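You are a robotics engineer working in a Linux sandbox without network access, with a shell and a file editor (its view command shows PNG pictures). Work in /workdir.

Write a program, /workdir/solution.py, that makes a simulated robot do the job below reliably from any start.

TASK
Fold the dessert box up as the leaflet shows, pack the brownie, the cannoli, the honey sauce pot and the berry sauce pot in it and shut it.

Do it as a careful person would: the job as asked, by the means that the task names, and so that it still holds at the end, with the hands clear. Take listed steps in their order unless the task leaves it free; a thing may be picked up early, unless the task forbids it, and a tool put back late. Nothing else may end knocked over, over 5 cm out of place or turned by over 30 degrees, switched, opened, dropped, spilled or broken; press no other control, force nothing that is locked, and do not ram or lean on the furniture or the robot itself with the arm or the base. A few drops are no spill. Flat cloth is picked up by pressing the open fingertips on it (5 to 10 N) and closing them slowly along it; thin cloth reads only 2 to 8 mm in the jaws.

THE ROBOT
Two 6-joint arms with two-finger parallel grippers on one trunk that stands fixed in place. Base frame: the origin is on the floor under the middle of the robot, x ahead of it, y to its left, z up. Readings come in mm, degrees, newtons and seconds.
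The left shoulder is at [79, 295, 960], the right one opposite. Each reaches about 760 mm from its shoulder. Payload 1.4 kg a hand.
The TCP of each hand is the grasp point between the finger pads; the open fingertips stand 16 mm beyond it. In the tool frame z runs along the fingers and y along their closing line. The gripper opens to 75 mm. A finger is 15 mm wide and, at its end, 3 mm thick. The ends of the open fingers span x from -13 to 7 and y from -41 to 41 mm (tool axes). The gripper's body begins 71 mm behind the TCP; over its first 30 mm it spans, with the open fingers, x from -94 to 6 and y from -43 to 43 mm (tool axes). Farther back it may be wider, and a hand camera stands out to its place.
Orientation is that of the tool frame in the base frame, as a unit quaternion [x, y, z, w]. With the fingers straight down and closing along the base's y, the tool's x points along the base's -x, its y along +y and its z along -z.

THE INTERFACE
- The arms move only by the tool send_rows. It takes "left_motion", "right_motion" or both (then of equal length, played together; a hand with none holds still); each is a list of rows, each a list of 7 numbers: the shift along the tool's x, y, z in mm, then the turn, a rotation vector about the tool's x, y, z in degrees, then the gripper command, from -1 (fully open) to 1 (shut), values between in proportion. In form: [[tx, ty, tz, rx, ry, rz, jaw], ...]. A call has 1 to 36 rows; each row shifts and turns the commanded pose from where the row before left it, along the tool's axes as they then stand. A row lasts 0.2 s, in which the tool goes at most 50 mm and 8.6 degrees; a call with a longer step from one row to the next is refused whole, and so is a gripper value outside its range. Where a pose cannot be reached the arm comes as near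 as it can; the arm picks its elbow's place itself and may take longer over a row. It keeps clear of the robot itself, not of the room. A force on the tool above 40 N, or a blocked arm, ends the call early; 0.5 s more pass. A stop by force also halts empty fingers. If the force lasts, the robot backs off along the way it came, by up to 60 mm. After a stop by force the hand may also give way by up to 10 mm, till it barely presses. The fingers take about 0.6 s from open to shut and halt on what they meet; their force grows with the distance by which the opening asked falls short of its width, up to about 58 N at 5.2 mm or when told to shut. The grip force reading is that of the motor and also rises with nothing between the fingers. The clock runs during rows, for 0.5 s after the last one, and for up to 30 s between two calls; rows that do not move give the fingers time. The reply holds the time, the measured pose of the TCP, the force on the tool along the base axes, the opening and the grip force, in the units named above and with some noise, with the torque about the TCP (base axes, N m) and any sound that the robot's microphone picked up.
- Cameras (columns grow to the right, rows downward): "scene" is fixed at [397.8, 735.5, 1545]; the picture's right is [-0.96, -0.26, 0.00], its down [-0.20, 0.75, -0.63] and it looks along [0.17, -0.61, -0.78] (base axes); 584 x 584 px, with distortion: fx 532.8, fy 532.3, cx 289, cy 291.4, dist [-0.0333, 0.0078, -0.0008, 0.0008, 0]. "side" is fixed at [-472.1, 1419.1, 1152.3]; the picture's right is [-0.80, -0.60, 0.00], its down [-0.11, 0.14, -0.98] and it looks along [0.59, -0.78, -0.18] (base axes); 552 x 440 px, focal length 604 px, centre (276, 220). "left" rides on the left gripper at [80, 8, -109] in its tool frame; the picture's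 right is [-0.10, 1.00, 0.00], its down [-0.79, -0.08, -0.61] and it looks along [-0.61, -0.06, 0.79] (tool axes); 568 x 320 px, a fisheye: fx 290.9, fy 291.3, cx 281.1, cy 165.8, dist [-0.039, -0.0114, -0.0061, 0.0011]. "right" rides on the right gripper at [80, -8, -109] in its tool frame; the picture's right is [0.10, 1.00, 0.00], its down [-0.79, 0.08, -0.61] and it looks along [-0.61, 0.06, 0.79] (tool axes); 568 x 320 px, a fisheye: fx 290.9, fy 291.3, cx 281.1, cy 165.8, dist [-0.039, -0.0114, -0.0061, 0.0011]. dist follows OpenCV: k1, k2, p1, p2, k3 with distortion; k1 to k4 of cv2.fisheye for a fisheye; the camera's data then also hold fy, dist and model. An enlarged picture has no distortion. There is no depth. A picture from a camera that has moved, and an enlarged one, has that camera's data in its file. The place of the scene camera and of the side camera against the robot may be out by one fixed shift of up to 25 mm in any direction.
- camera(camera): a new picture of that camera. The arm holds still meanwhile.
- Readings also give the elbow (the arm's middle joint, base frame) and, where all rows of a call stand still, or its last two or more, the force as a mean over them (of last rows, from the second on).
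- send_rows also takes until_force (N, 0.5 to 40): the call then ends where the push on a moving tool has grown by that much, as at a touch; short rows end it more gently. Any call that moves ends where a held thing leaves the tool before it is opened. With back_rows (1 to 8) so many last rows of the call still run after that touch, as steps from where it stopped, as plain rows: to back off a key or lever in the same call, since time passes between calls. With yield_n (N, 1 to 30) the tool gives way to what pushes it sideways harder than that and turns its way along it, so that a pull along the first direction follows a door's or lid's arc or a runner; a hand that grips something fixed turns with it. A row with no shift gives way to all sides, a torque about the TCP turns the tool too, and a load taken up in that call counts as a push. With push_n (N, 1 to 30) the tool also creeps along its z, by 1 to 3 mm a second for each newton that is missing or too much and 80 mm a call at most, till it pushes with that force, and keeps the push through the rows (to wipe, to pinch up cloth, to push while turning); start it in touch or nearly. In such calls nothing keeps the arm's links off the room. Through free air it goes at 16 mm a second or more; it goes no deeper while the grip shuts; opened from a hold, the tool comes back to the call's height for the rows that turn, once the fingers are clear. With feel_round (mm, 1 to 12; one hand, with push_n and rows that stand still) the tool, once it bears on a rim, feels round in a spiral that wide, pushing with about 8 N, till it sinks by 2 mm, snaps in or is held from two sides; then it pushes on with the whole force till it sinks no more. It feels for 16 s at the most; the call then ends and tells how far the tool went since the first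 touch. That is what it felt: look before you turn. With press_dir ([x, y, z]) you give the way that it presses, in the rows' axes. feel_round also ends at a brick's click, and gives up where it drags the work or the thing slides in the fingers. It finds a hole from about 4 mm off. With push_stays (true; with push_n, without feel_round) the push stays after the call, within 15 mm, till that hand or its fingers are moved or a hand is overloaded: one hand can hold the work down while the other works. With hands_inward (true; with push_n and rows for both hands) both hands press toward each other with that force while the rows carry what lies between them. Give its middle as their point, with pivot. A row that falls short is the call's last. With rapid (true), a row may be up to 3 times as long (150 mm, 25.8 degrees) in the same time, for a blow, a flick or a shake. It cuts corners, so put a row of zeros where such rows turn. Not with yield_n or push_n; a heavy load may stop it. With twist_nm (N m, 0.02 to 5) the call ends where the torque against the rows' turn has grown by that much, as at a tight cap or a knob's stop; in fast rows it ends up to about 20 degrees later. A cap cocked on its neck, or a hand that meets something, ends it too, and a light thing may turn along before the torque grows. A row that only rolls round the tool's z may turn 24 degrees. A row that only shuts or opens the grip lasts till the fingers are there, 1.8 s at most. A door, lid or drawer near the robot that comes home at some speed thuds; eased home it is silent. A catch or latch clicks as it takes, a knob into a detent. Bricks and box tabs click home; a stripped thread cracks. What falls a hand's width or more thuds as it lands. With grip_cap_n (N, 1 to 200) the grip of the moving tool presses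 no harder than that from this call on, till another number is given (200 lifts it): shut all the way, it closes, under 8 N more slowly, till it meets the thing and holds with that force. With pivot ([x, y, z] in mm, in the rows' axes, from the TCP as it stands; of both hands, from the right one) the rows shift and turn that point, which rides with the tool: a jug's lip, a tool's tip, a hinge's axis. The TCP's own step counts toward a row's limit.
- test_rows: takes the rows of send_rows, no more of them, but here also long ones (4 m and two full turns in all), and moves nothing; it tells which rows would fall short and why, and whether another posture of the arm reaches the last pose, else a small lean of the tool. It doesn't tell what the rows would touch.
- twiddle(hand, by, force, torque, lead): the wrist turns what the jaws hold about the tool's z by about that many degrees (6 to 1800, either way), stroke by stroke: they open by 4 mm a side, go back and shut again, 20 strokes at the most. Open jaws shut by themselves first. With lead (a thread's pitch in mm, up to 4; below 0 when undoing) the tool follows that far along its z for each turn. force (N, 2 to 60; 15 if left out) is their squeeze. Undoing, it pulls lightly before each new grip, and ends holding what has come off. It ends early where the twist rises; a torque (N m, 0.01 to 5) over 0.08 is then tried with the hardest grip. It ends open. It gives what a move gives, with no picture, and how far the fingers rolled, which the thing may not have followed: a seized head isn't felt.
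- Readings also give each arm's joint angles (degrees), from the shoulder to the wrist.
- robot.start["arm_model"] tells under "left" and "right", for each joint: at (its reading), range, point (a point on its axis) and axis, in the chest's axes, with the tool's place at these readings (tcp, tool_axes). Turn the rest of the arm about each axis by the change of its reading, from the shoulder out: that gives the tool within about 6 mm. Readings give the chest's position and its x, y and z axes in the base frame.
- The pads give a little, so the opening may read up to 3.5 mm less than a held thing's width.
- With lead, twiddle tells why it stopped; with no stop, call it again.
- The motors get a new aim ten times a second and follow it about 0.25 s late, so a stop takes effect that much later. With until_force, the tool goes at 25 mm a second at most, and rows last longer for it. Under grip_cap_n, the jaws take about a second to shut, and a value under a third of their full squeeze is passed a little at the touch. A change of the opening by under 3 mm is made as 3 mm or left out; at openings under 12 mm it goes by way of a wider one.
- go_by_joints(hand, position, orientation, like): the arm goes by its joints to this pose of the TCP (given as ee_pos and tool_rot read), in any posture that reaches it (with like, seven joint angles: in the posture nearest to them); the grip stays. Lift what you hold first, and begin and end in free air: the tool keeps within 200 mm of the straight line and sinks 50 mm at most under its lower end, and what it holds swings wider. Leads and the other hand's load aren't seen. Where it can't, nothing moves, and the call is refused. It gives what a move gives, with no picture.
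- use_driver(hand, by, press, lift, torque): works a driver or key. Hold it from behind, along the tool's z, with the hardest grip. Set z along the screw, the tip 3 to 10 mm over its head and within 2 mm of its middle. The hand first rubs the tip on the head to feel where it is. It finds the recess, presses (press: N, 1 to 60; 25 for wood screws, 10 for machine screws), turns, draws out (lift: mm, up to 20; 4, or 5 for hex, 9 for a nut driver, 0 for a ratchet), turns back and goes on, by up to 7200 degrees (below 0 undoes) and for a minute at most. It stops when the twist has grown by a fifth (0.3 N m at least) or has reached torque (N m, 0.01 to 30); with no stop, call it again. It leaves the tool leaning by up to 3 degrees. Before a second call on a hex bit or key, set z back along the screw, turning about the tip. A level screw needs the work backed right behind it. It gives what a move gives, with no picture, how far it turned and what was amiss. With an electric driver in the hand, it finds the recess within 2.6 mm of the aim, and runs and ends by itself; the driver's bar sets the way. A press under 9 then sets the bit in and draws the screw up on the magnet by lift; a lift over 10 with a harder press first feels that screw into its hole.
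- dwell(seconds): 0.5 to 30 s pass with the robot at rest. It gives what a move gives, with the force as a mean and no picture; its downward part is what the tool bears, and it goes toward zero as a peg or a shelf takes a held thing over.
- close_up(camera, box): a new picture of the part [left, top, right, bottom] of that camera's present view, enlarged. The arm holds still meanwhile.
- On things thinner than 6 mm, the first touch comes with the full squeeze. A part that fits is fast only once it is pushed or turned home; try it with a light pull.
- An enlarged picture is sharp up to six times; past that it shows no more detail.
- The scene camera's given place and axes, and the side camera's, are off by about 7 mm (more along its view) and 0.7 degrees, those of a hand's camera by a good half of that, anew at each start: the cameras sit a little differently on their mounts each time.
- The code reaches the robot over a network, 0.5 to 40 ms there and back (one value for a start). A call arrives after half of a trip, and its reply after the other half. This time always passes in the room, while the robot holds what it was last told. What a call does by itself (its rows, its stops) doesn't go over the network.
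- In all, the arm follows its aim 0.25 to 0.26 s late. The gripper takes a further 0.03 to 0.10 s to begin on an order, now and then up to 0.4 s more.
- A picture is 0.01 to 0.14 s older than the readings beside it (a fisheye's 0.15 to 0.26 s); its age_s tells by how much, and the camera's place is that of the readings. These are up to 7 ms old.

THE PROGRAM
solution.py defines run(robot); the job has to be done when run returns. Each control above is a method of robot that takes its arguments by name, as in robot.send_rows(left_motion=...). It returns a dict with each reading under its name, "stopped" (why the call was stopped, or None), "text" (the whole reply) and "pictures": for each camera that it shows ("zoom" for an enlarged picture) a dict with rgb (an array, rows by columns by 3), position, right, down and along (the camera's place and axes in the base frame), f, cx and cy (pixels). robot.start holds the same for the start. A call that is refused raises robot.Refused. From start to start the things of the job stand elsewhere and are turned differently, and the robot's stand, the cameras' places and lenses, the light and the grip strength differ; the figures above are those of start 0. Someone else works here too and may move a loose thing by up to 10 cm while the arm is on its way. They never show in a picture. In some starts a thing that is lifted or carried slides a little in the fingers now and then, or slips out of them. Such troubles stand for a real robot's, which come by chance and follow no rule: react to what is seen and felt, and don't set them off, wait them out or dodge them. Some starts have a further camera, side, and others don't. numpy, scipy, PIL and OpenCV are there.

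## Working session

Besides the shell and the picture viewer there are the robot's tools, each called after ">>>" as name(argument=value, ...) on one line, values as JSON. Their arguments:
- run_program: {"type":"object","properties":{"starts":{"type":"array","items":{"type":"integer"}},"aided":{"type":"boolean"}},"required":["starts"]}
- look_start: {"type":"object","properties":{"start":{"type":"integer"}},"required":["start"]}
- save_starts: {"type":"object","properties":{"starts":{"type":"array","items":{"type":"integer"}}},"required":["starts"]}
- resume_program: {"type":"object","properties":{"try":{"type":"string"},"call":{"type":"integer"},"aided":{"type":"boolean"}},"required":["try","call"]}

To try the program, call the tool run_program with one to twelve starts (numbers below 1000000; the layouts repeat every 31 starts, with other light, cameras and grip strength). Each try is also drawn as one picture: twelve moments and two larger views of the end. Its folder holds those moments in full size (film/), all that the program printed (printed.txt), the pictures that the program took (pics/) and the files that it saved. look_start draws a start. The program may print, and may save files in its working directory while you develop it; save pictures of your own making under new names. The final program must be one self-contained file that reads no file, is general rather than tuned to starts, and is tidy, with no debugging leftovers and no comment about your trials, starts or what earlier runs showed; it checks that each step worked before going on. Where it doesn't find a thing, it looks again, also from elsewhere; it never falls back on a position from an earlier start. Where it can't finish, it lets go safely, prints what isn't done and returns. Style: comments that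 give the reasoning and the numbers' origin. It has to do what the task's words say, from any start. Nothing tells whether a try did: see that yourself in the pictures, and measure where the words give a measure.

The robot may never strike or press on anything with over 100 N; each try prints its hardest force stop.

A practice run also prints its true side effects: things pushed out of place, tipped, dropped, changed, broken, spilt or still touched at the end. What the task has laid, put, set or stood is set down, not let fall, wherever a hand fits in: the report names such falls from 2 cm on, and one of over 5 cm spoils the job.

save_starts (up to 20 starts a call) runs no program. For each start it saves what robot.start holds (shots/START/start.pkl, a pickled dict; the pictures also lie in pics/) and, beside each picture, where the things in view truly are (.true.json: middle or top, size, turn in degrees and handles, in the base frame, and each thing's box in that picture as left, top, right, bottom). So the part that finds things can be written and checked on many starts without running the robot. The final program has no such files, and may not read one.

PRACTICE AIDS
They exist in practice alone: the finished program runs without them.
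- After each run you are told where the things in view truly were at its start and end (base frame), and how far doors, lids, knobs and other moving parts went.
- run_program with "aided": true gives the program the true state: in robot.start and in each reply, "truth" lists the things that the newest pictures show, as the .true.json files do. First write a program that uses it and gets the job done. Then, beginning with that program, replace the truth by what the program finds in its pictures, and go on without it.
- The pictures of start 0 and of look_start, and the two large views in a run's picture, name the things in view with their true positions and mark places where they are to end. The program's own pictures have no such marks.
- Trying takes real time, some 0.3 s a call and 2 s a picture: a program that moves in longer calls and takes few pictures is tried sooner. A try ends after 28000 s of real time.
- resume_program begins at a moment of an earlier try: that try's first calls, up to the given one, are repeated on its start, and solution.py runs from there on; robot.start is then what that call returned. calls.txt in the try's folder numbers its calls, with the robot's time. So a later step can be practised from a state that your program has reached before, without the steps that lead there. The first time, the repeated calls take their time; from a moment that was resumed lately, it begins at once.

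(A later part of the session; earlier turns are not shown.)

```bash
cd /workdir; cat dev/c0_core.py
```

```text
"""Fold the dessert box, pack it and shut it.

Lengths are in mm, angles in degrees and forces in N. The arms are soft and their readings some
degrees off, so they are first calibrated against the flat blank, and forces are made by aiming
beyond the goal. The box is too light to stay put: one hand holds it while the other folds, and
it is slid to wherever both reach best. After each fold, a model of the box is fitted to the
pictures, and a fold that has not taken is made again.
"""
import re
from collections import namedtuple
from functools import partial
from itertools import product

import cv2
import numpy as np
from scipy.ndimage import map_coordinates
from scipy.optimize import least_squares
from scipy.sparse.csgraph import dijkstra
from scipy.spatial.distance import cdist

X, Y, Z = np.eye(3)
SIDES = {'left': 1, 'right': -1}
TABLE = 740.0      # height of the table top; the hands are calibrated against what lies on it
CARD = 2.8         # thickness of the board


class Failed(Exception):
    """A step could not be brought to its end."""


# ---------------------------------------------------------------- geometry

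def unit(v):
    v = np.asarray(v, float)
    return v / np.linalg.norm(v)


def cross(a, b):
    a, b = np.asarray(a, float), np.asarray(b, float)
    return a[..., [1, 2, 0]] * b[..., [2, 0, 1]] - a[..., [2, 0, 1]] * b[..., [1, 2, 0]]


def turn(w):
    """Rotation matrix of a rotation vector in degrees."""
    return cv2.Rodrigues(np.radians(np.asarray(w, float)))[0]


def rot(axis, deg):
    return turn(unit(axis) * deg)


def rotvec(R):
    """Rotation vector in degrees of a rotation matrix."""
    v = np.array([R[2, 1] - R[1, 2], R[0, 2] - R[2, 0], R[1, 0] - R[0, 1]]) / 2
    s, c = np.sqrt(v @ v), (np.trace(R) - 1) / 2
    if s < 1e-6:
        return np.degrees(v if c > 0 else cv2.Rodrigues(R)[0].ravel())
    return np.degrees(v * np.arctan2(s, c) / s)


def from_quat(q):
    x, y, z, w = unit(q)
    return np.array([[1 - 2 * (y * y + z * z), 2 * (x * y - z * w), 2 * (x * z + y * w)],
                     [2 * (x * y + z * w), 1 - 2 * (x * x + z * z), 2 * (y * z - x * w)],
                     [2 * (x * z - y * w), 2 * (y * z + x * w), 1 - 2 * (x * x + y * y)]])


def axes(z, x):
    """Tool orientation with the fingers along z and their straight edge towards x."""
    z, x = unit(z), np.asarray(x, float)
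    x = unit(x - z * (x @ z))
    return np.column_stack([x, cross(z, x), z])


def sin(deg):
    return np.sin(np.radians(deg))


def cos(deg):
    return np.cos(np.radians(deg))


def azimuth(v):
    return np.degrees(np.arctan2(v[1], v[0]))


DOWN = axes(-Z, -X)


def leaning(towards, tilt, roll=0):
    """Tool orientation whose fingers point down and by `tilt` to this azimuth; unrolled, the
    camera is on the side that the fingers point away from."""
    return rot(Z, towards) @ rot(Y, -tilt) @ rot(Z, roll) @ DOWN


def astride(out, tilt, side, along=0):
    """Tool orientation whose jaws close in the upright plane through `out`. The fingers point
    down, by `tilt` against `out` and by `along` out of that plane; `side` is that of the camera."""
    axis = cross(Z, out)
    return rot(axis, tilt) @ rot(out, along) @ axes(-Z, side * axis)


# ---------------------------------------------------------------- arms

JOINTS = [0, 1, 3, 4, 5, 6]     # the readings list seven joints, of which the third is fixed
TIP = 16.0                      # the fingertips stand this far beyond the TCP
# A joint rests short of its aim by friction / stiffness (degrees); the aim leads it by as much.
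SLACK = np.array([0.3, 1.6, 0.95, 1.2, 0.95, 1.0])
# Stiffness of the joints (N m / rad), from how far they give under a known push.
STIFF = np.array([80, 80, 80, 10, 10, 10.0])
MOST_LEAD = 135, 17.5   # mm, degrees; from 150 and 20 on, the robot takes the arm for blocked
NO_FORCE = np.zeros(6)
FLEX = 0.1      # the links give by this share more, which the motors' readings do not show
# Unknown errors of an arm and their likely size: six joint zeros (degrees), shift (mm) and turn
# of the whole arm against the table, shift and turn of the camera on its mount.
ERRORS = np.array([2, 2, 2, 3, 3, 3, 15, 15, 10, .7, .7, 2, 3, 3, 3, .4, .4, .4])
MIDDLE = np.array([400, 100, TABLE])    # the point that this turn is about


class Arm:
    """Kinematics of one arm. Poses are those of the point midway between the fingertips."""

    def __init__(self, name, start):
        self.name, self.side = name, SIDES[name]
        model = start['arm_model'][name]
        chest, origin = np.array(start['chest axes']).T, np.array(start['chest position'])
        self.at = np.array(model['at'])[JOINTS]
        self.limits = np.array(model['range'])[JOINTS]
        self.points = np.array(model['point'])[JOINTS] @ chest.T + origin
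        self.axes = np.array([unit(chest @ a) for a in np.array(model['axis'])[JOINTS]])
        tool = chest @ np.array(model['tool_axes']).T
        self.R0 = axes(tool[:, 2], tool[:, 0])
        self.p0 = chest @ model['tcp'] + origin + TIP * self.R0[:, 2]
        self.errors = np.zeros(len(ERRORS))
        self.read(start)
        camera, (p, R) = View(start['pictures'][name]), self.reading
        self.mount = R.T @ (camera.p - p), R.T @ camera.R
        self.aim = self.reading         # the commanded pose, which the rows shift and turn
        self.goal = self.q.copy()       # where the joints are meant to be
        self.way = np.zeros(6)          # the way each joint last went
        self.trim = np.zeros(6)         # what the readings have shown to be missing in the aim
        self.force = np.zeros(6)
        self.gap = self.width
        self.lost = False               # whether the robot has changed the commanded pose
        self.load = np.zeros((0, 4))    # balls that fill what the hand carries

    def read(self, reply):
        R = from_quat(reply[self.name + '_tool_rot'])
        self.reading = np.array(reply[self.name + '_ee_pos']) + TIP * R[:, 2], R
        self.q = np.array(reply[self.name + '_joint angles'], float)[JOINTS]
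        self.width = reply[self.name + '_grip_width']
        self.felt = np.array(reply[self.name + '_force'])

    def chain(self, q):
        """Pose as the robot reckons it, with each joint's place and axis."""
        R, t = np.eye(3), np.zeros(3)
        P, A = np.zeros((6, 3)), np.zeros((6, 3))
        for i in range(6):
            P[i], A[i] = R @ self.points[i] + t, R @ self.axes[i]
            R = R @ turn(self.axes[i] * (q[i] - self.at[i]))
            t = P[i] - R @ self.points[i]
        return R @ self.p0 + t, R @ self.R0, P, A

    def true(self, q, errors=None):
        """The same with the calibrated errors put in."""
        e = self.errors if errors is None else errors
        p, R, P, A = self.chain(q + e[:6])
        W = turn(e[9:12])
        shift = MIDDLE + e[6:9] - W @ MIDDLE
        return W @ p + shift, W @ R, P @ W.T + shift, A @ W.T

    def pose(self):
        return self.true(self.q - FLEX * self.lead(self.q, self.force))[:2]

    def missing(self):
        """The further force that would bring the fingertips from where they are to their goal."""
        p, _, P, A = self.true(self.goal)
        J = cross(A, p - P).T
        return np.linalg.solve(J / (1000 * STIFF) @ J.T + 0.3 * np.eye(3), p - self.pose()[0])

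    def solve(self, p, R, q, errors=None):
        """Joint readings that put the fingertips at (p, R), or None if out of range."""
        q = np.array(q, float)
        for _ in range(25):
            p0, R0, P, A = self.true(q, errors)
            miss = np.r_[p - p0, 200 * np.radians(rotvec(R @ R0.T))]
            if np.abs(miss).max() < 0.05:
                return q
            J = np.vstack([cross(A, p0 - P).T, 200 * A.T])
            step = np.degrees(np.linalg.solve(J.T @ J + 25 * np.eye(6), J.T @ miss))
            q = np.clip(q + step * min(1, 25 / np.abs(step).max()), *self.limits.T)
        return None

    def room(self, q):
        """Degrees left to the nearest joint limit; the stretched elbow counts as one."""
        return min((q - self.limits[:, 0]).min(), (self.limits[:, 1] - q).min(), q[2] - 22)

    def lead(self, q, force):
        """How far the aim must lie beyond the joints for the fingertips to exert this force (N) and
        moment (N mm)."""
        p, _, P, A = self.true(q)
        return np.degrees((cross(A, p - P) @ force[:3] + A @ force[3:]) / 1000 / STIFF)

    def trace(self, path, speed):
        """Joint goals, one for each row, through the poses (p, R[, gap[, force]]) of a path."""
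        q, gap, force = self.goal, self.gap, self.force
        p, R = self.true(q)[:2]
        steps = []
        for pose in path:
            p1, R1 = np.asarray(pose[0], float), pose[1]
            gap1 = gap if len(pose) < 3 or pose[2] is None else pose[2]
            force1 = np.r_[pose[3] if len(pose) > 3 else [], np.zeros(6)][:6]
            w = rotvec(R1 @ R.T)
            n = int(np.ceil(max(np.linalg.norm(p1 - p) / (0.2 * speed), np.linalg.norm(w) / min(7, speed / 12),
                                np.linalg.norm((force1 - force)[:3]) / 5, 1e-6)))
            for t in np.arange(1, n + 1) / n:
                q = self.solve(p + t * (p1 - p), turn(t * w) @ R, q)
                if q is None:
                    raise Failed('the %s arm does not reach %s' % (self.name, np.round(p1)))
                steps.append((q, gap1, force + t * (force1 - force)))
            p, R, gap, force = p1, R1, gap1, force1
        return self.eased(steps)

    def eased(self, steps):
        """A joint that is stopped short coasts on through its friction; so a long last step comes in three."""
        (q0, _, force0), (q, gap, force) = ([(self.goal, None, self.force)] + steps)[-2:]
        shares = (0.55, 0.85, 1) if np.abs(q - q0)[:3].max() > 1.2 else (1,)
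        return steps[:-1] + [(q0 + t * (q - q0), gap, force0 + t * (force - force0)) for t in shares]

    def rows(self, steps):
        """Rows that lead the joints to these goals against their friction."""
        rows = []
        for q, gap, force in steps:
            change = q - self.goal
            way = np.where(np.abs(change) > 0.08, np.sign(change), self.way)
            self.trim[way != self.way] = 0
            self.goal, self.way, self.gap, self.force = q, way, gap, force
            lead, (p, R) = (1 + FLEX) * self.lead(q, force), self.chain(q)[:2]
            for share in np.arange(1, 0, -0.03):
                aim = q + way * SLACK + self.trim + share * lead
                p1, R1 = self.chain(np.clip(aim, self.limits[:, 0] + 2, self.limits[:, 1] - 2))[:2]
                if np.linalg.norm(p1 - p) < MOST_LEAD[0] and np.linalg.norm(rotvec(R1 @ R.T)) < MOST_LEAD[1]:
                    break
            p, R = self.aim
            shift, w = (p1 - TIP * R1[:, 2]) - (p - TIP * R[:, 2]), rotvec(R.T @ R1)
            n = int(np.ceil(max(np.linalg.norm(shift) / 49, np.linalg.norm(w) / 8.5, 1e-6)))
            for i in range(n):
                rows.append([float(v) for v in (*(R @ turn(w * i / n)).T @ shift / n, *w / n,
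                                                np.clip(1 - gap / 37.5, -1, 1))])
            self.aim = p1, R1
        return rows


class Rig:
    """The robot: moves the arms along paths and takes pictures."""

    def __init__(self, robot):
        self.robot = robot
        self.left, self.right = Arm('left', robot.start), Arm('right', robot.start)
        self.arms = (self.left, self.right)
        self.reply = robot.start
        self.clicks = 0

    def other(self, arm):
        return self.right if arm is self.left else self.left

    def send(self, steps, persist=False, **options):
        """Play steps (joint goals, gap, force) for the arms given. With `persist`, go on after the
        jolt of card that snaps through, which the robot feels as a blow."""
        count = max(map(len, steps.values()))
        steps = {arm: s + s[-1:] * (count - len(s)) for arm, s in steps.items()}
        done = resumed = 0
        while done < count:
            rows, index = {arm: [] for arm in steps}, []
            while done + len(set(index)) < count and len(index) < 32:
                i = done + len(set(index))
                new = {arm: arm.rows([s[i]]) for arm, s in steps.items()}
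                most = max(map(len, new.values()))
                for arm, r in new.items():
                    rows[arm] += r + [[0.0] * 6 + r[-1][6:]] * (most - len(r))
                index += [i] * most
            before = {arm: arm.reading for arm in self.arms}
            self.reply = self.robot.send_rows(**{a.name + '_motion': r for a, r in rows.items()}, **options)
            text, stopped = self.reply['text'], self.reply['stopped']
            self.clicks += text.count('click')
            for arm in self.arms:
                arm.read(self.reply)
            done = index[-1] + 1
            short = [arm for arm in rows if arm.name + ' hand out of reach' in text]
            if not stopped and not short:
                continue
            meant = {arm: (arm.goal, arm.gap, arm.force) for arm in self.arms}
            for arm in self.arms if stopped else short:     # the measured pose has become the commanded one
                arm.aim, arm.goal, arm.lost = arm.reading if arm in rows else before[arm], arm.q.copy(), True
                arm.way, arm.trim, arm.force = np.zeros(6), np.zeros(6), np.zeros(6)
            row = re.search(r'row (\d+).*(left the tool|blocked%s)' % ('|passed its limit' if persist else ''), stopped or '')
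            if not row or resumed > 3 or any(len(arm.load) for arm in rows):
                raise Failed(stopped or 'out of reach')
            # Card that slides out of the jaws is no fault, nor is a soft arm that lags. Go on from
            # that row; the stop has let both hands go slack, so build their forces up anew.
            done = min(index[min(int(row[1]), len(index)) - 1], count - 1)
            steps = {**{arm: [m] * count for arm, m in meant.items() if m[2].any()}, **steps}
            n = int(max(np.linalg.norm(s[done][2][:3]) for s in steps.values()) / 4) + 1
            steps = {arm: [(*s[done][:2], s[done][2] * (i + 1) / n) for i in range(n)] + s[done + 1:]
                     for arm, s in steps.items()}
            count, done, resumed = n + count - done - 1, 0, resumed + 1

    def regain(self, arm):
        """Command the pose that the hand has, so that the commanded pose is known again."""
        reply, name = self.reply, arm.name
        try:
            self.reply = self.robot.go_by_joints(hand=name, position=reply[name + '_ee_pos'],
                                                 orientation=reply[name + '_tool_rot'],
                                                 like=reply[name + '_joint angles'])
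        except self.robot.Refused:
            return
        arm.aim, arm.goal, arm.way, arm.lost = arm.reading, arm.q.copy(), np.zeros(6), False
        arm.read(self.reply)

    def move(self, paths, speed=200, wait=0, **options):
        """Play a path for each of the arms given; wait adds rows at rest."""
        steps = {arm: arm.trace(path, speed) for arm, path in paths.items()}
        self.send({arm: s + s[-1:] * wait for arm, s in steps.items()}, **options)

    def dwell(self, seconds):
        self.reply = self.robot.dwell(seconds=seconds)
        for arm in self.arms:
            arm.read(self.reply)

    def push(self, arm, paths, speed=100, most=26):
        """Play paths against a spring: each makes up for the force that the last one lacked."""
        extra = np.zeros(6)
        for path in paths:
            path = [(p, R, gap, force + extra) for p, R, gap, force in path]
            path = [(p, R, gap, force * min(1, most / (np.linalg.norm(force[:3]) + 1e-6))) for p, R, gap, force in path]
            self.move({arm: path}, speed)
            extra[:3] += 0.7 * arm.missing()

    def bear(self, arm, step, wait, **options):
        """Change the force on the spot. The aim leads the joints the way of that force, or their
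        friction would take 10 N of it."""
        lead = arm.lead(arm.goal, step[3])
        arm.way = np.where(np.abs(lead) > 1, np.sign(lead), arm.way)
        self.move({arm: [step]}, 45, wait=wait, **options)

    def swing(self, arm, goals, gap=None, wait=0):
        """Go through these joint readings in straight lines in joint space."""
        line = [arm.goal]
        for q in goals:
            n = 1
            while True:     # as few rows as keep each within the robot's limits
                leg = [line[-1] + (q - line[-1]) * t for t in np.arange(n + 1) / n]
                poses = [arm.chain(v)[:2] for v in leg]
                worst = max(max(np.linalg.norm(b[0] - a[0]) / 45, np.linalg.norm(rotvec(b[1] @ a[1].T)) / 8)
                            for a, b in zip(poses, poses[1:]))
                if worst <= 1:
                    break
                n = max(n + 1, int(n * worst))
            line += leg[1:]
        steps = arm.eased([(v, arm.gap if gap is None else gap, NO_FORCE) for v in line[1:]])
        self.send({arm: steps + steps[-1:] * wait})

    def settle(self, arm, within=2):
        """Work the joints that rest off their goal closer to it. Only for a hand in free air."""
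        for _ in range(3):
            if np.linalg.norm(arm.true(arm.goal)[0] - arm.pose()[0]) < within:
                return
            miss = arm.goal - arm.q
            way = np.where(np.abs(miss) > 0.15, np.sign(miss), arm.way)
            arm.trim = np.clip(np.where(way == arm.way, arm.trim + 0.8 * miss, 0), -1.5, 1.5)
            arm.way = way
            self.send({arm: [(arm.goal, arm.gap, arm.force)]})

    def let_go(self, arm, gap, back=70):
        """Open the jaws, creeping back meanwhile so that they come off the card, and draw away."""
        p, R = arm.true(arm.goal)[:2]
        for far in (back, 0.7 * back, 0.4 * back, 4):       # as far as the arm can
            try:
                steps = arm.trace([(p - d * R[:, 2], R, gap) for d in (1, 2, 3, 4, far)], 150)
            except Failed:
                continue
            return self.send({arm: steps})
        raise Failed('the %s hand cannot draw back' % arm.name)

    def look(self, arm):
        """A picture from this hand's camera, with what is needed to place it."""
        return hand_view(arm, self.robot.camera(camera=arm.name)['pictures'][arm.name])


# ---------------------------------------------------------------- cameras

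class View:
    """A picture with the place of its camera; the columns of R are right, down and along."""

    def __init__(self, picture):
        self.rgb = picture['rgb']
        self.p = np.array(picture['position'], float)
        self.R = np.column_stack([picture[k] for k in ('right', 'down', 'along')]).astype(float)
        self.f = np.array([picture['f'], picture.get('fy', picture['f'])])
        self.centre = np.array([picture['cx'], picture['cy']])
        self.dist = picture.get('dist')
        self.fisheye = picture.get('model') == 'fisheye'
        self.smooth = cv2.GaussianBlur(self.rgb.astype(np.float32), (0, 0), 0.7)

    def project(self, points, place=None):
        p, R = place or (self.p, self.R)
        x, y, z = np.moveaxis((points - p) @ R, -1, 0)
        k = self.dist
        if self.fisheye:
            r = np.hypot(x, y) + 1e-9
            t = np.arctan2(r, z)
            t2 = np.minimum(t, 1.3) ** 2
            s = t * (1 + t2 * (k[0] + t2 * (k[1] + t2 * (k[2] + t2 * k[3])))) / r
            a, b = x * s, y * s
        else:
            z = np.maximum(z, 1e-3)
            a, b = x / z, y / z
            if k is not None:
                r2 = np.minimum(a * a + b * b, 1.5)
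                g = 1 + r2 * (k[0] + r2 * (k[1] + r2 * k[4]))
                a, b = (a * g + 2 * k[2] * a * b + k[3] * (r2 + 2 * a * a),
                        b * g + k[2] * (r2 + 2 * b * b) + 2 * k[3] * a * b)
        return np.stack([a, b], -1) * self.f + self.centre

    def inside(self, pixels, margin=3):
        size = np.array(self.rgb.shape[1::-1])
        return ((pixels > margin) & (pixels < size - 1 - margin)).all(-1)

    def colours(self, pixels):
        return np.stack([map_coordinates(self.smooth[..., k], [pixels[..., 1], pixels[..., 0]], order=1)
                         for k in range(3)], -1)


def hand_view(arm, picture):
    view = View(picture)
    R = view.R @ arm.mount[1].T      # the camera's given place tells where the hand was read to be
    view.name, view.arm = arm.name, arm
    view.q = arm.solve(view.p - R @ arm.mount[0], R, arm.q, np.zeros(len(ERRORS)))
    if view.q is None:
        view.q = arm.q.copy()
    view.p, view.R = camera_place(view, arm.errors)
    return view


def camera_place(view, errors):
    p, R = view.arm.true(view.q, errors)[:2]
    return p + R @ (view.arm.mount[0] + errors[12:15]), R @ turn(errors[15:18]) @ view.arm.mount[1]


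# ---------------------------------------------------------------- clearance

def hand_balls(gap, side):
    """Balls (x, y, z, radius) that fill the hand, from the fingertips, in tool axes."""
    balls = []
    for s in (-1, 1):
        y = gap / 2
        balls += [(x, s * (y + dy), z, r) for x, dy, z, r in (
            (4, 2, -2, 2.5), (-3, 2, -2, 2.5), (3, 3, -14, 4), (-14, 3, -14, 4), (1, 5, -30, 6), (-13, 5, -30, 6),
            (-27, 5, -30, 6), (-1, 9, -47, 8), (-21, 9, -47, 8), (-41, 9, -47, 8),
            (-5, 14, -67, 12), (-31, 14, -67, 12), (-57, 14, -69, 12), (-84, 14, -74, 10))]
        balls += [(x, s * 30, -93, 15) for x in (-8, -44, -80)]
    balls += [(-8, 0, -93, 15), (-88, 0, -103, 20), (-44, 0, -120, 31), (-44, 0, -155, 31),
              (10, 4 * side, -148, 7), (35, 5 * side, -146, 7), (60, 6 * side, -143, 7), (90, 8 * side, -138, 21)]
    return np.array(balls, float)


def arm_balls(arm, q, gap):
    """Centres and radii of balls that fill the hand and the arm. The forearm is cranked at the elbow."""
    p, R, P, A = arm.true(q)
    hand = np.vstack([hand_balls(gap, arm.side), arm.load])
    wrist = P[4] + A[4] * ((P[5] - P[4]) @ A[4])     # where the last two axes meet
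    crank = P[2] + 62 * unit(cross(P[3] - P[2], A[2]))
    link = [(wrist, 33), (wrist + 1.2 * (P[4] - wrist), 33), (P[3] + 12 * A[3], 35), (P[3] - 12 * A[3], 35)]
    link += [(P[3] + t * (crank - P[3]), 30 + 10 * t) for t in (0.17, 0.34, 0.51, 0.68, 0.85)] + [((P[2] + crank) / 2, 55)]
    link += [(P[2] + t * (P[1] - P[2]), 38) for t in (0.1, 0.3, 0.5, 0.7)]
    return (np.vstack([hand[:, :3] @ R.T + p, [c for c, _ in link]]), np.r_[hand[:, 3], [r for _, r in link]])
```

```bash
cd /workdir; sed -n 325,450p dev/c6_job.py
```

```text
        def work(box, beside):
            plans = [self.plan_sweep(arm, box, beside)]
            for wall in ('back', 'front'):
                if plans[-1].score > -30 and box.angles['%s %s ear' % (arm.name, wall)] < 75:
                    plans.append(self.plan_ear(arm, wall, box, beside))
            return together(*plans)
        self.arrange(FOR_FLAP[arm.name], work, *self.holder(arm), angle)

    def fold_ear(self, arm, wall):
        """A loose front wall is held at 85 meanwhile: upright, its ear would wedge on the side flap."""
        self.arrange_for_flap(arm, 90 if self.locked else 85)
        above, behind, *push, away = ear_parts(self.box, arm, wall, self.best(self.plan_ear(arm, wall, self.box, self.beside(arm))))
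        self.travel(arm, above[0])
        self.move({arm: behind}, 150)
        self.settle(arm, 4)
        self.push(arm, push, 100, 5)
        self.dwell(9)
        self.move({arm: away}, 200)
        self.expect({'%s %s ear' % (arm.name, wall): 92})

    def lift_side(self, arm):
        """The holder tips the box, so that a fingertip gets under the side flap. A loose front wall
        leans out at first, which lifts its ear off the flap; then its edge stops the flap upright."""
        self.arrange_for_flap(arm, 91 if self.locked else 85)
        grip, box, leant = self.grip, self.box, 91 if self.locked else 80
        option, before = self.best(self.plan_sweep(arm, box, self.beside(arm))), grip.locate(box).place
        parts = sweep_parts(box, arm, option)
        self.travel(arm, parts[0][0])
        self.move({grip.arm: [grip.pose(box, 91, lift=lift) for lift in (0, 25, 55)]}, 80)
        self.move({arm: parts[1]}, 70, persist=True)
        self.move({grip.arm: [grip.pose(box, 91, lift=25), grip.pose(box, leant, 2), grip.pose(box, leant, 19)], arm: parts[2]}, 70, wait=1)
        self.box = box.at(box.place + grip.locate(box).place - before)
        parts = sweep_parts(self.box, arm, option)
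        self.push(arm, parts[3:5], 120, 6)
        held_back = np.linalg.norm(arm.true(arm.goal)[0] - arm.pose()[0])
        self.move({grip.arm: [grip.pose(box, 91, 19)]}, 100)
        if held_back > 13 and self.snagged < 2:     # it is about 3 otherwise
            self.snagged += 1
            self.move({arm: [parts[3][0], parts[2][0], parts[0][0]]}, 150)
            self.expect({arm.name + ' outer': 25, 'front': 91})
            self.lean_lid(arm)
            raise Failed('the side flap has caught on the wing')
        self.push(arm, parts[5:8], 120, 10)
        self.dwell(3)
        self.move({arm: parts[8]}, 170)
        self.expect({'front': 90, arm.name + ' outer': 48, arm.name + ' top': 52, arm.name + ' inner': 6})

    def plan_roll(self, arm, box, beside):
        options = [(abs(a - 35) / 8 + abs(t - 30) / 10 + abs(x) / 10, (a, t, x)) for a in (35, 45) for t in (20, 30, 40) for x in (0, -10)]
        return self.choose(arm, options, lambda o: ends(roll_parts(box, arm, o)) + [palm(box, arm, 95, 24, -6, 9)],
                           beside, [box.folded({'back': 90})], UPPER)

    def press_side(self, arm, squeeze, force, cap):
        """Shut the jaws on the double wall and press on its fold till both tabs have clicked home."""
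        for _ in range(4):      # the tabs scrape over the floor; lifting a little between squeezes frees them
            self.move({arm: squeeze}, 60, wait=3, persist=True, grip_cap_n=200)
            if arm.width < 11.5:
                break
        if not 6 < arm.width < 11.5:
            raise Failed('the jaws are %.0f mm wide on the double wall' % arm.width)
        p, R = arm.pose()
        on = partial(palm, self.box, arm, arm.side * self.box.local(p + R @ [6, 0, -45])[1])
        self.move({arm: [on(4, -4, 0)]}, 45, grip_cap_n=cap)
        # The tabs are over their slots only while the jaws are shut, but then the pads' friction
        # takes up much of the push. So the jaws also open a little and shut again under the load.
        for more, gap, wait in ((0, 0, 3), (4, 0, 3), (3, 13, 2), (4, 0, 6)):
            if self.clicks < 2:
                self.bear(arm, on(force + more, -4, gap), wait)
        if self.clicks >= 2:        # the inner wall goes down its last millimetre only when it is let go
            self.bear(arm, on(force - 2, -4, 15), 3)
        return on

    def roll_side(self, arm):
        """Roll the inner wall down and lock it; that takes about 25 N."""
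        self.arrange(FOR_ROLL[arm.name], partial(self.plan_roll, arm), *self.holder(arm), 90 if self.locked else 94)
        parts = roll_parts(self.box, arm, self.best(self.plan_roll(arm, self.box, self.beside(arm))))
        self.travel(arm, parts[0][0])
        self.move({arm: parts[1]}, 120, grip_cap_n=200)
        self.push(arm, parts[2:4], 120, 12)
        self.move({arm: parts[4]}, 50, persist=True)
        try:
            for force, cap in ((23, 8), (25, 12), (27, 8)):
                on = self.press_side(arm, parts[5], force, cap)
                if self.clicks >= 2:
                    break
            p, R = on(0, 0, 34)[:2]
            self.move({arm: [on(0, 0, 34, 5), (p - 85 * R[:, 2] + 15 * Z, R, 34)]}, 150)
        finally:
            if self.clicks >= 2:
                self.locked.add(arm.name)
                self.expect({arm.name + ' ' + part: 90 for part in ('outer', 'top', 'inner', 'front ear', 'back ear')})
                self.expect({'front': 90, 'back': 89})

    def fold_side(self, arm):
        """An ear that stands out by more than 15 degrees wedges the side flap down."""
        name, self.clicks = arm.name, 0
        outer, ears = name + ' outer', {wall: '%s %s ear' % (name, wall) for wall in ('back', 'front')}

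        def lifted():
            angles = self.box.angles
            return angles[outer] > 28 and angles[outer] + angles[name + ' top'] + angles[name + ' inner'] > 75
        if self.box.angles['lid'] > (3 if self.locked else 8):      # its wing would catch the side flap
            self.attempt(partial(self.lean_lid, arm), ['lid'] if self.locked else ['back', 'lid'])
        for _ in range(14):
            out = [wall for wall, ear in ears.items() if self.box.angles[ear] < 75]
            if lifted():
                self.attempt(partial(self.roll_side, arm), [outer])
            elif out:
                self.attempt(partial(self.fold_ear, arm, out[0]), [ears[out[0]]])
            else:
                self.attempt(partial(self.lift_side, arm), [outer])
                if not lifted():
                    self.sense(list(ears.values()))
            if name in self.locked:
                return
        raise Failed('the %s wall has not locked' % name)

    # ------------------------------------------------------------ packing

    def plan_lean(self, arm, box, beside):
        options = [(abs(towards - 55) / 10 + abs(tilt - 65) / 10, (-arm.side * towards, tilt, roll))
                   for towards in (55, 45, 65) for tilt in (65, 55, 75) for roll in (0, 30, -30)]
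        return self.choose(arm, options, lambda o: ends(lean_parts(box, arm, not self.locked, o)), beside,
                           [box.folded({'lid': -32})], [arm.name + ' top', arm.name + ' wing', 'flap'])

    def lean_lid(self, arm):
```

```bash
cd /workdir; cat dev/c3_plan.py dev/c5_see.py
```

```text
# ---------------------------------------------------------------- planning

ARM_GAP = 22    # the robot's own check between the arms is this much wider than my balls at worst
AMPLE = 20      # more clearance than this counts no more
Plan = namedtuple('Plan', 'score option sweep')


class Sweep:
    """All the balls of an arm along its way, given as (joint readings, gap, force) steps."""

    def __init__(self, arm, steps):
        def balls(poses):
            each = [arm_balls(arm, *pose) for pose in poses]
            return np.vstack([b[0] for b in each]), np.concatenate([b[1] for b in each])
        self.arm, self.steps = arm, steps
        real = [step[:2] for step in steps]
        aimed = [(q + arm.lead(q, force), gap) for q, gap, force in steps if force.any()]
        self.centres, self.radii = balls(real)
        self.claimed = balls(real + aimed) if aimed else (self.centres, self.radii)     # the robot checks the aims
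        self.room = min(arm.room(q) for q, _ in real + aimed)

    def to_arm(self, other):
        (a, r), (b, s) = self.claimed, other.claimed
        return (cdist(a, b) - r[:, None] - s).min() - ARM_GAP

    def to_box(self, box, panels=PANELS, thicker=0):
        """Clearance from these panels; balls up to radius `thicker` (the fingers' ends) may touch."""
        use = self.radii > thicker
        return (box.distance(self.centres[use], panels) - self.radii[use]).min()

    def to_room(self, table, above=0):
        """Clearance of the hand's body from the table top, and of all from the things on it and
        from the robot's own shelf (x under 160, z from 800 to 865)."""
        x, _, z = self.centres.T
        shelf = np.hypot(np.maximum(x - 160, 0), np.maximum(np.abs(z - 832) - 33, 0)) - 17
        top = np.where((self.radii > 9) | (above > 0), z - TABLE - above - 5, np.inf)
        things = table.clearance(self.centres) + 5 if table else np.inf
        return (np.minimum(np.minimum(shelf, top), things) - self.radii).min()


def resting(arm):
    return Sweep(arm, [(arm.goal, arm.gap, arm.force)])


def together(*plans):
    """Several plans of one arm as one."""
    score = min(plan.score for plan in plans)
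    if score == -np.inf:
        return Plan(score, None, None)
    steps = [step for plan in plans for step in plan.sweep.steps]
    return Plan(score, [plan.option for plan in plans], Sweep(plans[0].sweep.arm, steps))


def reach(arm, p, R):
    """Joint readings for a pose, or None."""
    away = p - arm.points[0]
    for roll in (50, -50):
        seed = np.array([0, 30, 85, 60, 90, roll], float)
        seed[0] = arm.at[0] + np.sign(arm.axes[0, 2]) * (azimuth(away) - azimuth(arm.points[3] - arm.points[0]))
        q = arm.solve(p, R, seed)
        if q is not None:
            return q


def follow(arm, path, q=None):
    """Steps (joint readings, gap, force) at the poses of a path, or None where one is out of reach."""
    steps = []
    for p, R, gap, force in path:
        q = reach(arm, p, R) if q is None else arm.solve(p, R, q)
        if q is None:
            return None
        steps.append((q, gap, force))
    return steps


def ends(parts):
    return [part[-1] for part in parts]


def drawn_back(step, by):
    """The same step of a path, farther back along the fingers."""
    p, R, gap, _ = step
    return p - by * R[:, 2], R, gap, NO_FORCE


def crowding(arm, step, distance):
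    """How far the hand, at this step of a path, falls short of keeping 12 mm from something."""
    p, R, gap, _ = step
    balls = hand_balls(gap, arm.side)
    return max(0, 12 - (distance(balls[:, :3] @ R.T + p) - balls[:, 3]).min())


def parked(arm):
    """A pose out of the other arm's way and out of the view of the box."""
    return np.array([270, arm.side * 430, TABLE + 200]), rot(Z, arm.side * 20) @ DOWN


class Planner(Rig):
    """Chooses postures, ways through the air and places for the box."""

    def __init__(self, robot):
        super().__init__(robot)
        self.box = self.table = self.grip = None
        # What has failed would fail again in the same way. So these options and places of the box,
        # from the earlier tries at the present step, cost more.
        self.options, self.places = [], []

    def busy(self, arm):
        return arm.force.any() or len(arm.load) or self.grip and self.grip.arm is arm

    def choose(self, arm, options, path, beside=None, boxes=(), panels=PANELS, things=True):
        """The best of these (price, option) pairs: its path keeps farthest from the joints' limits,
        the room, the other arm (`beside`) and these panels of the boxes. A score of 0 means just clear."""
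        best = Plan(-np.inf, None, None)
        options = [(price + 5 * self.options.count(repr(option)), option) for price, option in options]
        for price, option in sorted(options, key=lambda pair: pair[0]):
            if AMPLE - price <= best.score:
                break
            steps = follow(arm, path(option))
            if steps is None:
                continue
            sweep = Sweep(arm, steps)
            score = min(AMPLE, 2 * (sweep.room - 6), sweep.to_room(things and self.table))
            if beside and score - price > best.score:
                score = min(score, sweep.to_arm(beside))
            for box in boxes:
                if score - price > best.score:
                    score = min(score, sweep.to_box(box, panels, 4) + (10 if len(boxes) == 1 else 0))
            if score - price > best.score:
                best = Plan(score - price, option, sweep)
        return best

    def site(self, liked, rate):
        """The best place for the box near the liked one, and the option that `rate` gave there.
        The box stays where it is if that will do."""
        stride = np.array([15, 20, 6])
        places = np.array([self.box.place] + [liked + stride * v for v in product(range(-4, 7), range(-6, 10), range(-5, 6))])
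        price = 0.7 * np.linalg.norm((places - liked) / stride, axis=1)
        price[0] = -8
        for tried in self.places[1:]:
            price += 20 * (np.linalg.norm((places - tried) / stride, axis=1) < 2)
        hope, enough = np.full(len(places), 12.0), 12.0
        best, rated = (-np.inf, None, None), 0
        while rated < 60:
            i = (hope - price).argmax()
            if hope[i] - price[i] <= best[0] + 1:
                break
            score, option = self.table.room_for(self.box.at(places[i])) - 10, None
            steep = 25
            if score - price[i] > best[0] + 1 and score > -12:
                reached, option = rate(self.box.at(places[i]))
                steep = steep if score < reached else 8
                score, rated = min(score, enough, max(reached, -30)), rated + 1
                if reached > -30 and score - price[i] > best[0]:
                    best = score - price[i], places[i], option
            # A place is hardly much better than its neighbour, which spares rating most of them.
            hope = np.minimum(hope, score + steep * np.linalg.norm((places - places[i]) / stride, axis=1))
            hope[i] = -np.inf
        if best[1] is None:
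            raise Failed('no place for the box is in reach')
        return best[1:]

    def route(self, place):
        """The box on its way to a place: straight there, or in a bow that keeps it off the other things."""
        def way(bow):
            return [self.box.at(self.box.place + t * (place - self.box.place) + 4 * t * (1 - t) * bow)
                    for t in np.linspace(0, 1, 9)]

        def merit(bow):
            return min(15, *map(self.table.room_for, way(bow)[1:-1])) - 0.03 * np.linalg.norm(bow)
        bows = [np.array(v) for v in product((0, -25, 25), (0, 30, 60), (0, -10, 10))]
        return way(bows[0] if merit(bows[0]) == 15 else max(bows, key=merit))

    def travel(self, arm, pose, wait=0):
        """Bring a hand through free air to a pose, round the box and the other arm."""
        gap = pose[2] if len(pose) > 2 else arm.gap
        q, idle = reach(arm, *pose[:2]), self.other(arm)
        if q is None:
            raise Failed('the %s arm does not reach %s' % (arm.name, np.round(pose[0])))
        if not self.busy(idle) and Sweep(arm, [(q, gap, NO_FORCE)]).to_arm(resting(idle)) < 10:
            self.park(idle)
        other = resting(idle)
        if arm.lost:
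            self.regain(arm)

        def clearance(q):
            sweep = Sweep(arm, [(q, g, NO_FORCE) for g in {arm.gap, gap}])
            return min(sweep.to_arm(other) + 15, sweep.to_box(self.box), sweep.to_room(self.table, 20) + 15)
        nodes = [arm.goal, q, reach(arm, *parked(arm))]
        for end in nodes[:2]:
            p, R = arm.true(end)[:2]
            home, aside = unit((arm.points[0] - p) * [1, 1, 0]), arm.side * Y
            for shift in (-70 * R[:, 2], 70 * Z, 150 * Z, 100 * Z + 90 * home, 190 * Z + 90 * home,
                          100 * Z + 130 * aside, 130 * aside + 60 * home):
                nodes.append(arm.solve(p + shift, R, end))
        nodes = [n for n in nodes if n is not None]
        slack = [min(25, clearance(n)) for n in nodes[:2]] + [25] * len(nodes)
        length = cdist(*[np.array(nodes) * [8, 7, 5, 3, 3, 2]] * 2)     # roughly mm at the hand
        cost, checked = length + 30, set()
        while True:     # shortest route; its legs are looked at only when they are wanted
            before = dijkstra(cost, indices=1, return_predecessors=True)[1]
            route = [0]
            while route[-1] != 1:
                route.append(before[route[-1]])
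            legs = [leg for leg in zip(route, route[1:]) if leg not in checked]
            if not legs:
                break
            for i, j in legs:
                t = np.linspace(0, 1, int(length[i, j] / 25) + 3)[1:-1]
                wanted = np.minimum(22, np.interp(t, [0, 0.3, 0.7, 1], [slack[i], 22, 22, slack[j]])) - 3
                line = nodes[i] + t[:, None] * (nodes[j] - nodes[i])
                short = max(w - clearance(v) for w, v in zip(wanted, line))
                cost[i, j] = cost[j, i] = length[i, j] + 30 + 100 * max(short, 0)
                checked |= {(i, j), (j, i)}
        self.swing(arm, [nodes[i] for i in route[1:]], gap, wait)

    def park(self, arm):
        if np.linalg.norm(arm.true(arm.goal)[0] - parked(arm)[0]) > 5:
            self.travel(arm, parked(arm))


# ---------------------------------------------------------------- looking

class Looker(Planner):
    """Takes the pictures, and keeps the knowledge of the box up to date."""

    def __init__(self, robot):
        super().__init__(robot)
        self.fixed = {name: View(robot.start['pictures'][name]) for name in ('scene', 'side') if name in robot.start['pictures']}
        self.mounts = {}    # of each fixed camera: how its true place differs from the given one
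        self.parting = {}   # of each camera: the tint between card and table
        self.locked = set()     # the side walls that have clicked home
        self.wares = {}     # of each thing seen: its foot and heading
        self.hints = []     # places where something looked like one of them

    def enlarged(self, name, middle, half):
        """A picture from a fixed camera of what lies within `half` of a point."""
        whole = self.fixed[name]
        pixel, size = whole.project(middle), np.array(whole.rgb.shape[1::-1])
        half = half * whole.f[0] / np.linalg.norm(middle - whole.p) * size / size[0]
        corners = np.r_[np.clip(pixel - half, 0, size - 40), np.clip(pixel + half, 40, size)]
        view = View(self.robot.close_up(camera=name, box=corners.tolist())['pictures']['zoom'])
        if name in self.mounts:
            shift, W = self.mounts[name]
            view.p, view.R = view.p + shift, W @ view.R
        view.name = name
        return view

    def viewpoints(self, arm, count=6):
        """Postures, as unlike as can be, from which the hand's camera sees the blank."""
        rng, box = np.random.default_rng(0), self.box
        heading, options = azimuth(box.p - arm.points[0]), []
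        for _ in range(300):
            R = rot(Z, heading) @ turn([rng.uniform(-30, 30), rng.uniform(-40, 15), 0]) @ rot(Z, rng.uniform(-85, 85)) @ DOWN
            sight = R @ arm.mount[1][:, 2]
            camera = box([rng.uniform(-40, 80), rng.uniform(-100, 100), 0]) - sight * rng.uniform(260, 330)
            p = camera - R @ arm.mount[0]
            if p[2] > TABLE + 90 and camera[2] > TABLE + 130 and 230 < p[0] < box.p[0] + 120 and sight[2] < -0.55:
                q = arm.solve(p, R, arm.goal)
                if q is not None and arm.room(q) > 8 and Sweep(arm, [(q, 75, NO_FORCE)]).to_room(None, 45) > 20:
                    options.append(q)
        chosen = sorted(options, key=lambda q: np.abs(q - arm.goal).max())[:1]
        while len(chosen) < min(count, len(options)):
            chosen.append(max(options, key=lambda q: min(np.linalg.norm((q - c) * [1, 1, 1, 1, 1, 0.6]) for c in chosen)))
        return chosen

    def survey(self, arm, postures, views):
        """Add pictures of the blank from these postures to those by which the arm is calibrated."""
        while postures:
            q = postures.pop(int(np.argmin([np.abs(q - arm.goal).max() for q in postures])))
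            self.swing(arm, [q], wait=2)
            view = self.look(arm)
            if fit_camera(view, self.box, (40, 25, 16, 8, 4, 3) if len(views) < 2 else (12, 6, 3)):
                views.append(view)
                calibrate(arm, views, self.box)
        self.swing(arm, [arm.solve(*parked(arm), arm.goal)])

    def look_round(self):
        """Find the blank, calibrate arms and cameras against it, and map the table."""
        for arm in self.arms:
            arm.errors = np.zeros(len(ERRORS))
        first = [self.look(arm) for arm in self.arms]
        self.move({arm: [parked(arm)] for arm in self.arms}, 240)
        scene = View(self.robot.camera(camera='scene')['pictures']['scene'])
        self.box, self.mounts = find_blank(first + [scene]), {}
        if self.box is None:
            raise Failed('the blank is not in sight')
        # The right hand looks first and last; if the blank is moved meanwhile, its pictures disagree.
        views, postures = {arm: [] for arm in self.arms}, self.viewpoints(self.right)
        self.survey(self.right, postures[:3], views[self.right])
        self.survey(self.left, self.viewpoints(self.left), views[self.left])
        enlarged = [self.enlarged(name, self.box([90, 0, 0]), 330) for name in self.fixed]
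        self.survey(self.right, postures[3:], views[self.right])
        if any(len(views[arm]) < 4 or calibrate(arm, views[arm], self.box) > 2.5 for arm in self.arms):
            raise Failed('the pictures of the blank disagree')
        # The first guess of the blank's place is some cm out, which both arms' errors have taken up.
        for _ in range(2):
            errors = np.mean([arm.errors for arm in self.arms], 0)
            xy = (self.box.p - MIDDLE - errors[6:9]) @ rot(Z, errors[11]) + MIDDLE
            self.box = Box((*xy[:2], self.box.place[2] - errors[11]))
            for arm in self.arms:
                calibrate(arm, views[arm], self.box)
        seen = [view for arm in self.arms for view in views[arm]]
        for view in seen:
            view.p, view.R = camera_place(view, view.arm.errors)
        self.parting = {arm.name: np.median([view.parting for view in views[arm]]) for arm in self.arms}
        for view in enlarged:
            p, R = view.p, view.R
            if fit_camera(view, self.box, (50, 30, 16, 8, 4, 3), (15, 0.7)):
                self.mounts[view.name], self.parting[view.name] = (view.p - p, view.R @ R.T), view.parting
        if 'scene' in self.mounts:
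            shift, W = self.mounts['scene']
            scene.p, scene.R, scene.parting = scene.p + shift, W @ scene.R, self.parting['scene']
            seen.append(scene)
        self.table = Table(np.any([sort_colours(from_above(view), view.parting)[0] for view in seen], 0), self.box)

    def watch(self, arm, point, distance, around=0, dip=48):
        """A picture of a point from this hand, from about that far round from the side of the arm's
        base and that steeply. The point comes to lie between the tips of the open fingers."""
        def path(option):
            heading, down, roll = option
            sight = rot(Z, heading) @ rot(Y, down) @ X
            R = rot(sight, roll) @ leaning(heading, 57 - down)
            return [(point - distance * sight - R @ arm.mount[0], R, 75, NO_FORCE)]
        heading = azimuth(point - arm.points[0]) + around
        options = [(abs(a) / 8 + abs(d) / 5 + abs(roll) / 15, (heading + a, dip + d, roll))
                   for a in (0, -20, 20, -40, 40) for d in (0, 12, 24) for roll in (0, -30, 30)]
        plan = self.choose(arm, options, path, resting(self.other(arm)), [self.box])
        if plan.score < 0:
            return None
        self.travel(arm, path(plan.option)[0], wait=2)
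        return self.look(arm)

    def evidence(self, view):
        balls = [arm_balls(arm, arm.q, arm.width) for arm in self.arms]
        return Evidence(view, self.parting[view.name], [np.concatenate(part) for part in zip(*balls)])

    def sense(self, moved=(), stay=False):
        """Fit the box to the fixed cameras' pictures. While something is in doubt, a free hand goes
        to look as well, unless the hands must stay. A side flap goes by its outer wall's name."""
        believed, flaps = self.box, [name.replace('outer', part) for name in moved for part in ('top', 'inner')]
        fixed = ['floor'] + [name for name in PANELS if name.split()[0] in self.locked and 'wing' not in name]
        fixed += ['front', 'back'] if self.locked else ['front'] if self.grip else []
        loose = [name for name, angle in believed.angles.items() if name not in fixed and (
            name in [*moved, *flaps] or abs(angle) > 3 or name in UPPER and believed.angles['back'] > 20)]
        free = sorted((arm for arm in self.arms if not (stay or self.busy(arm))), key=lambda arm: resting(arm).to_box(believed))
        from_hands = []
        for arm, around in [(arm, around) for around in (-25, 25) for arm in free][:2] + [(None, None)]:
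            evidence = from_hands + [self.evidence(self.enlarged(name, self.box([20, 0, 60]), 240 if self.locked else 290))
                                     for name in self.mounts]
            self.box, leads = fit_box(evidence, believed, moved, loose)
            if agreement(evidence, self.box) < 0.47:     # a right fit has about 0.63, a wrong one 0.3
                self.box, leads = max((self.box, leads), fit_box(evidence, believed, moved, loose, 114),
                                      key=lambda fit: agreement(evidence, fit[0]))
                leads['floor'] *= agreement(evidence, self.box) > 0.47
            doubtful = min(leads, key=leads.get)
            if leads[doubtful] > (3 if doubtful == 'floor' else 5) or not arm:
                break
            point = self.box.on(doubtful, EDGES[doubtful][0].mean(0))
            view = self.watch(arm, (point + self.box([0, 0, 60])) / 2, 350, around * arm.side)
            from_hands += [self.evidence(view)] if view else []
        if self.grip:
            self.grip.at = self.box.tip(self.grip.arm)[int(self.grip.wall == 'front')]

    def approach(self, arm, pose):
        """Travel to a pose by the box, and make sure that nobody has moved the box meanwhile."""
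        self.travel(arm, pose)
        believed = self.box
        self.sense(stay=True)
        if np.linalg.norm(self.box.place - believed.place) > 15:
            raise Failed('the box has been moved')
        self.box = believed

    def spot(self, name, view, middle, reach):
        """Note where this thing shows in a picture. Where it is expected, a fainter likeness will do."""
        score, foot, heading = find_ware(view, self.parting[view.name], name, middle, reach)
        score = score and score / WARES[name].likeness * (self.box.distance(foot[None], ['floor'])[0] > 15)
        if score > (0.7 if reach < 40 else 1):
            self.wares[name] = foot, heading
            return True
        self.hints += [foot] if score > 0.65 else []

    def find(self, names):
        """Find these things in the right arm's reach: by the scene camera, then by looking round with
        that hand. It looks first at faint likenesses, as part of a thing may have been hidden."""
        arm, area = self.right, np.array([470, -200, TABLE])
        for side in self.arms:
            self.park(side)
        view = self.enlarged('scene', area, 330) if 'scene' in self.mounts else None
        found, tried, self.hints = set(), [], []

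        def apart(places, others):
            return [p for p in places if all(np.linalg.norm(p - other) > 35 for other in others)]
        for _ in range(12):
            found |= {name for name in names - found if view and self.spot(name, view, area, 330)}
            if found == names:
                return
            places = [np.mean([foot for foot, _ in self.wares.values()] or [area], 0)]
            places += apart(self.hints, [self.wares[name][0] for name in found])
            places += [area + (*v, 0) for v in ((0, 0), (150, 0), (0, 160), (0, -160), (-110, 0), (150, -130))]
            places = apart(places, tried)
            if places:
                tried.append(places[0])
            view = places and self.watch(arm, places[0], 330, (0, 30, -30)[len(self.places) % 3], 62)
        raise Failed('not in sight: ' + ', '.join(names - found))
```

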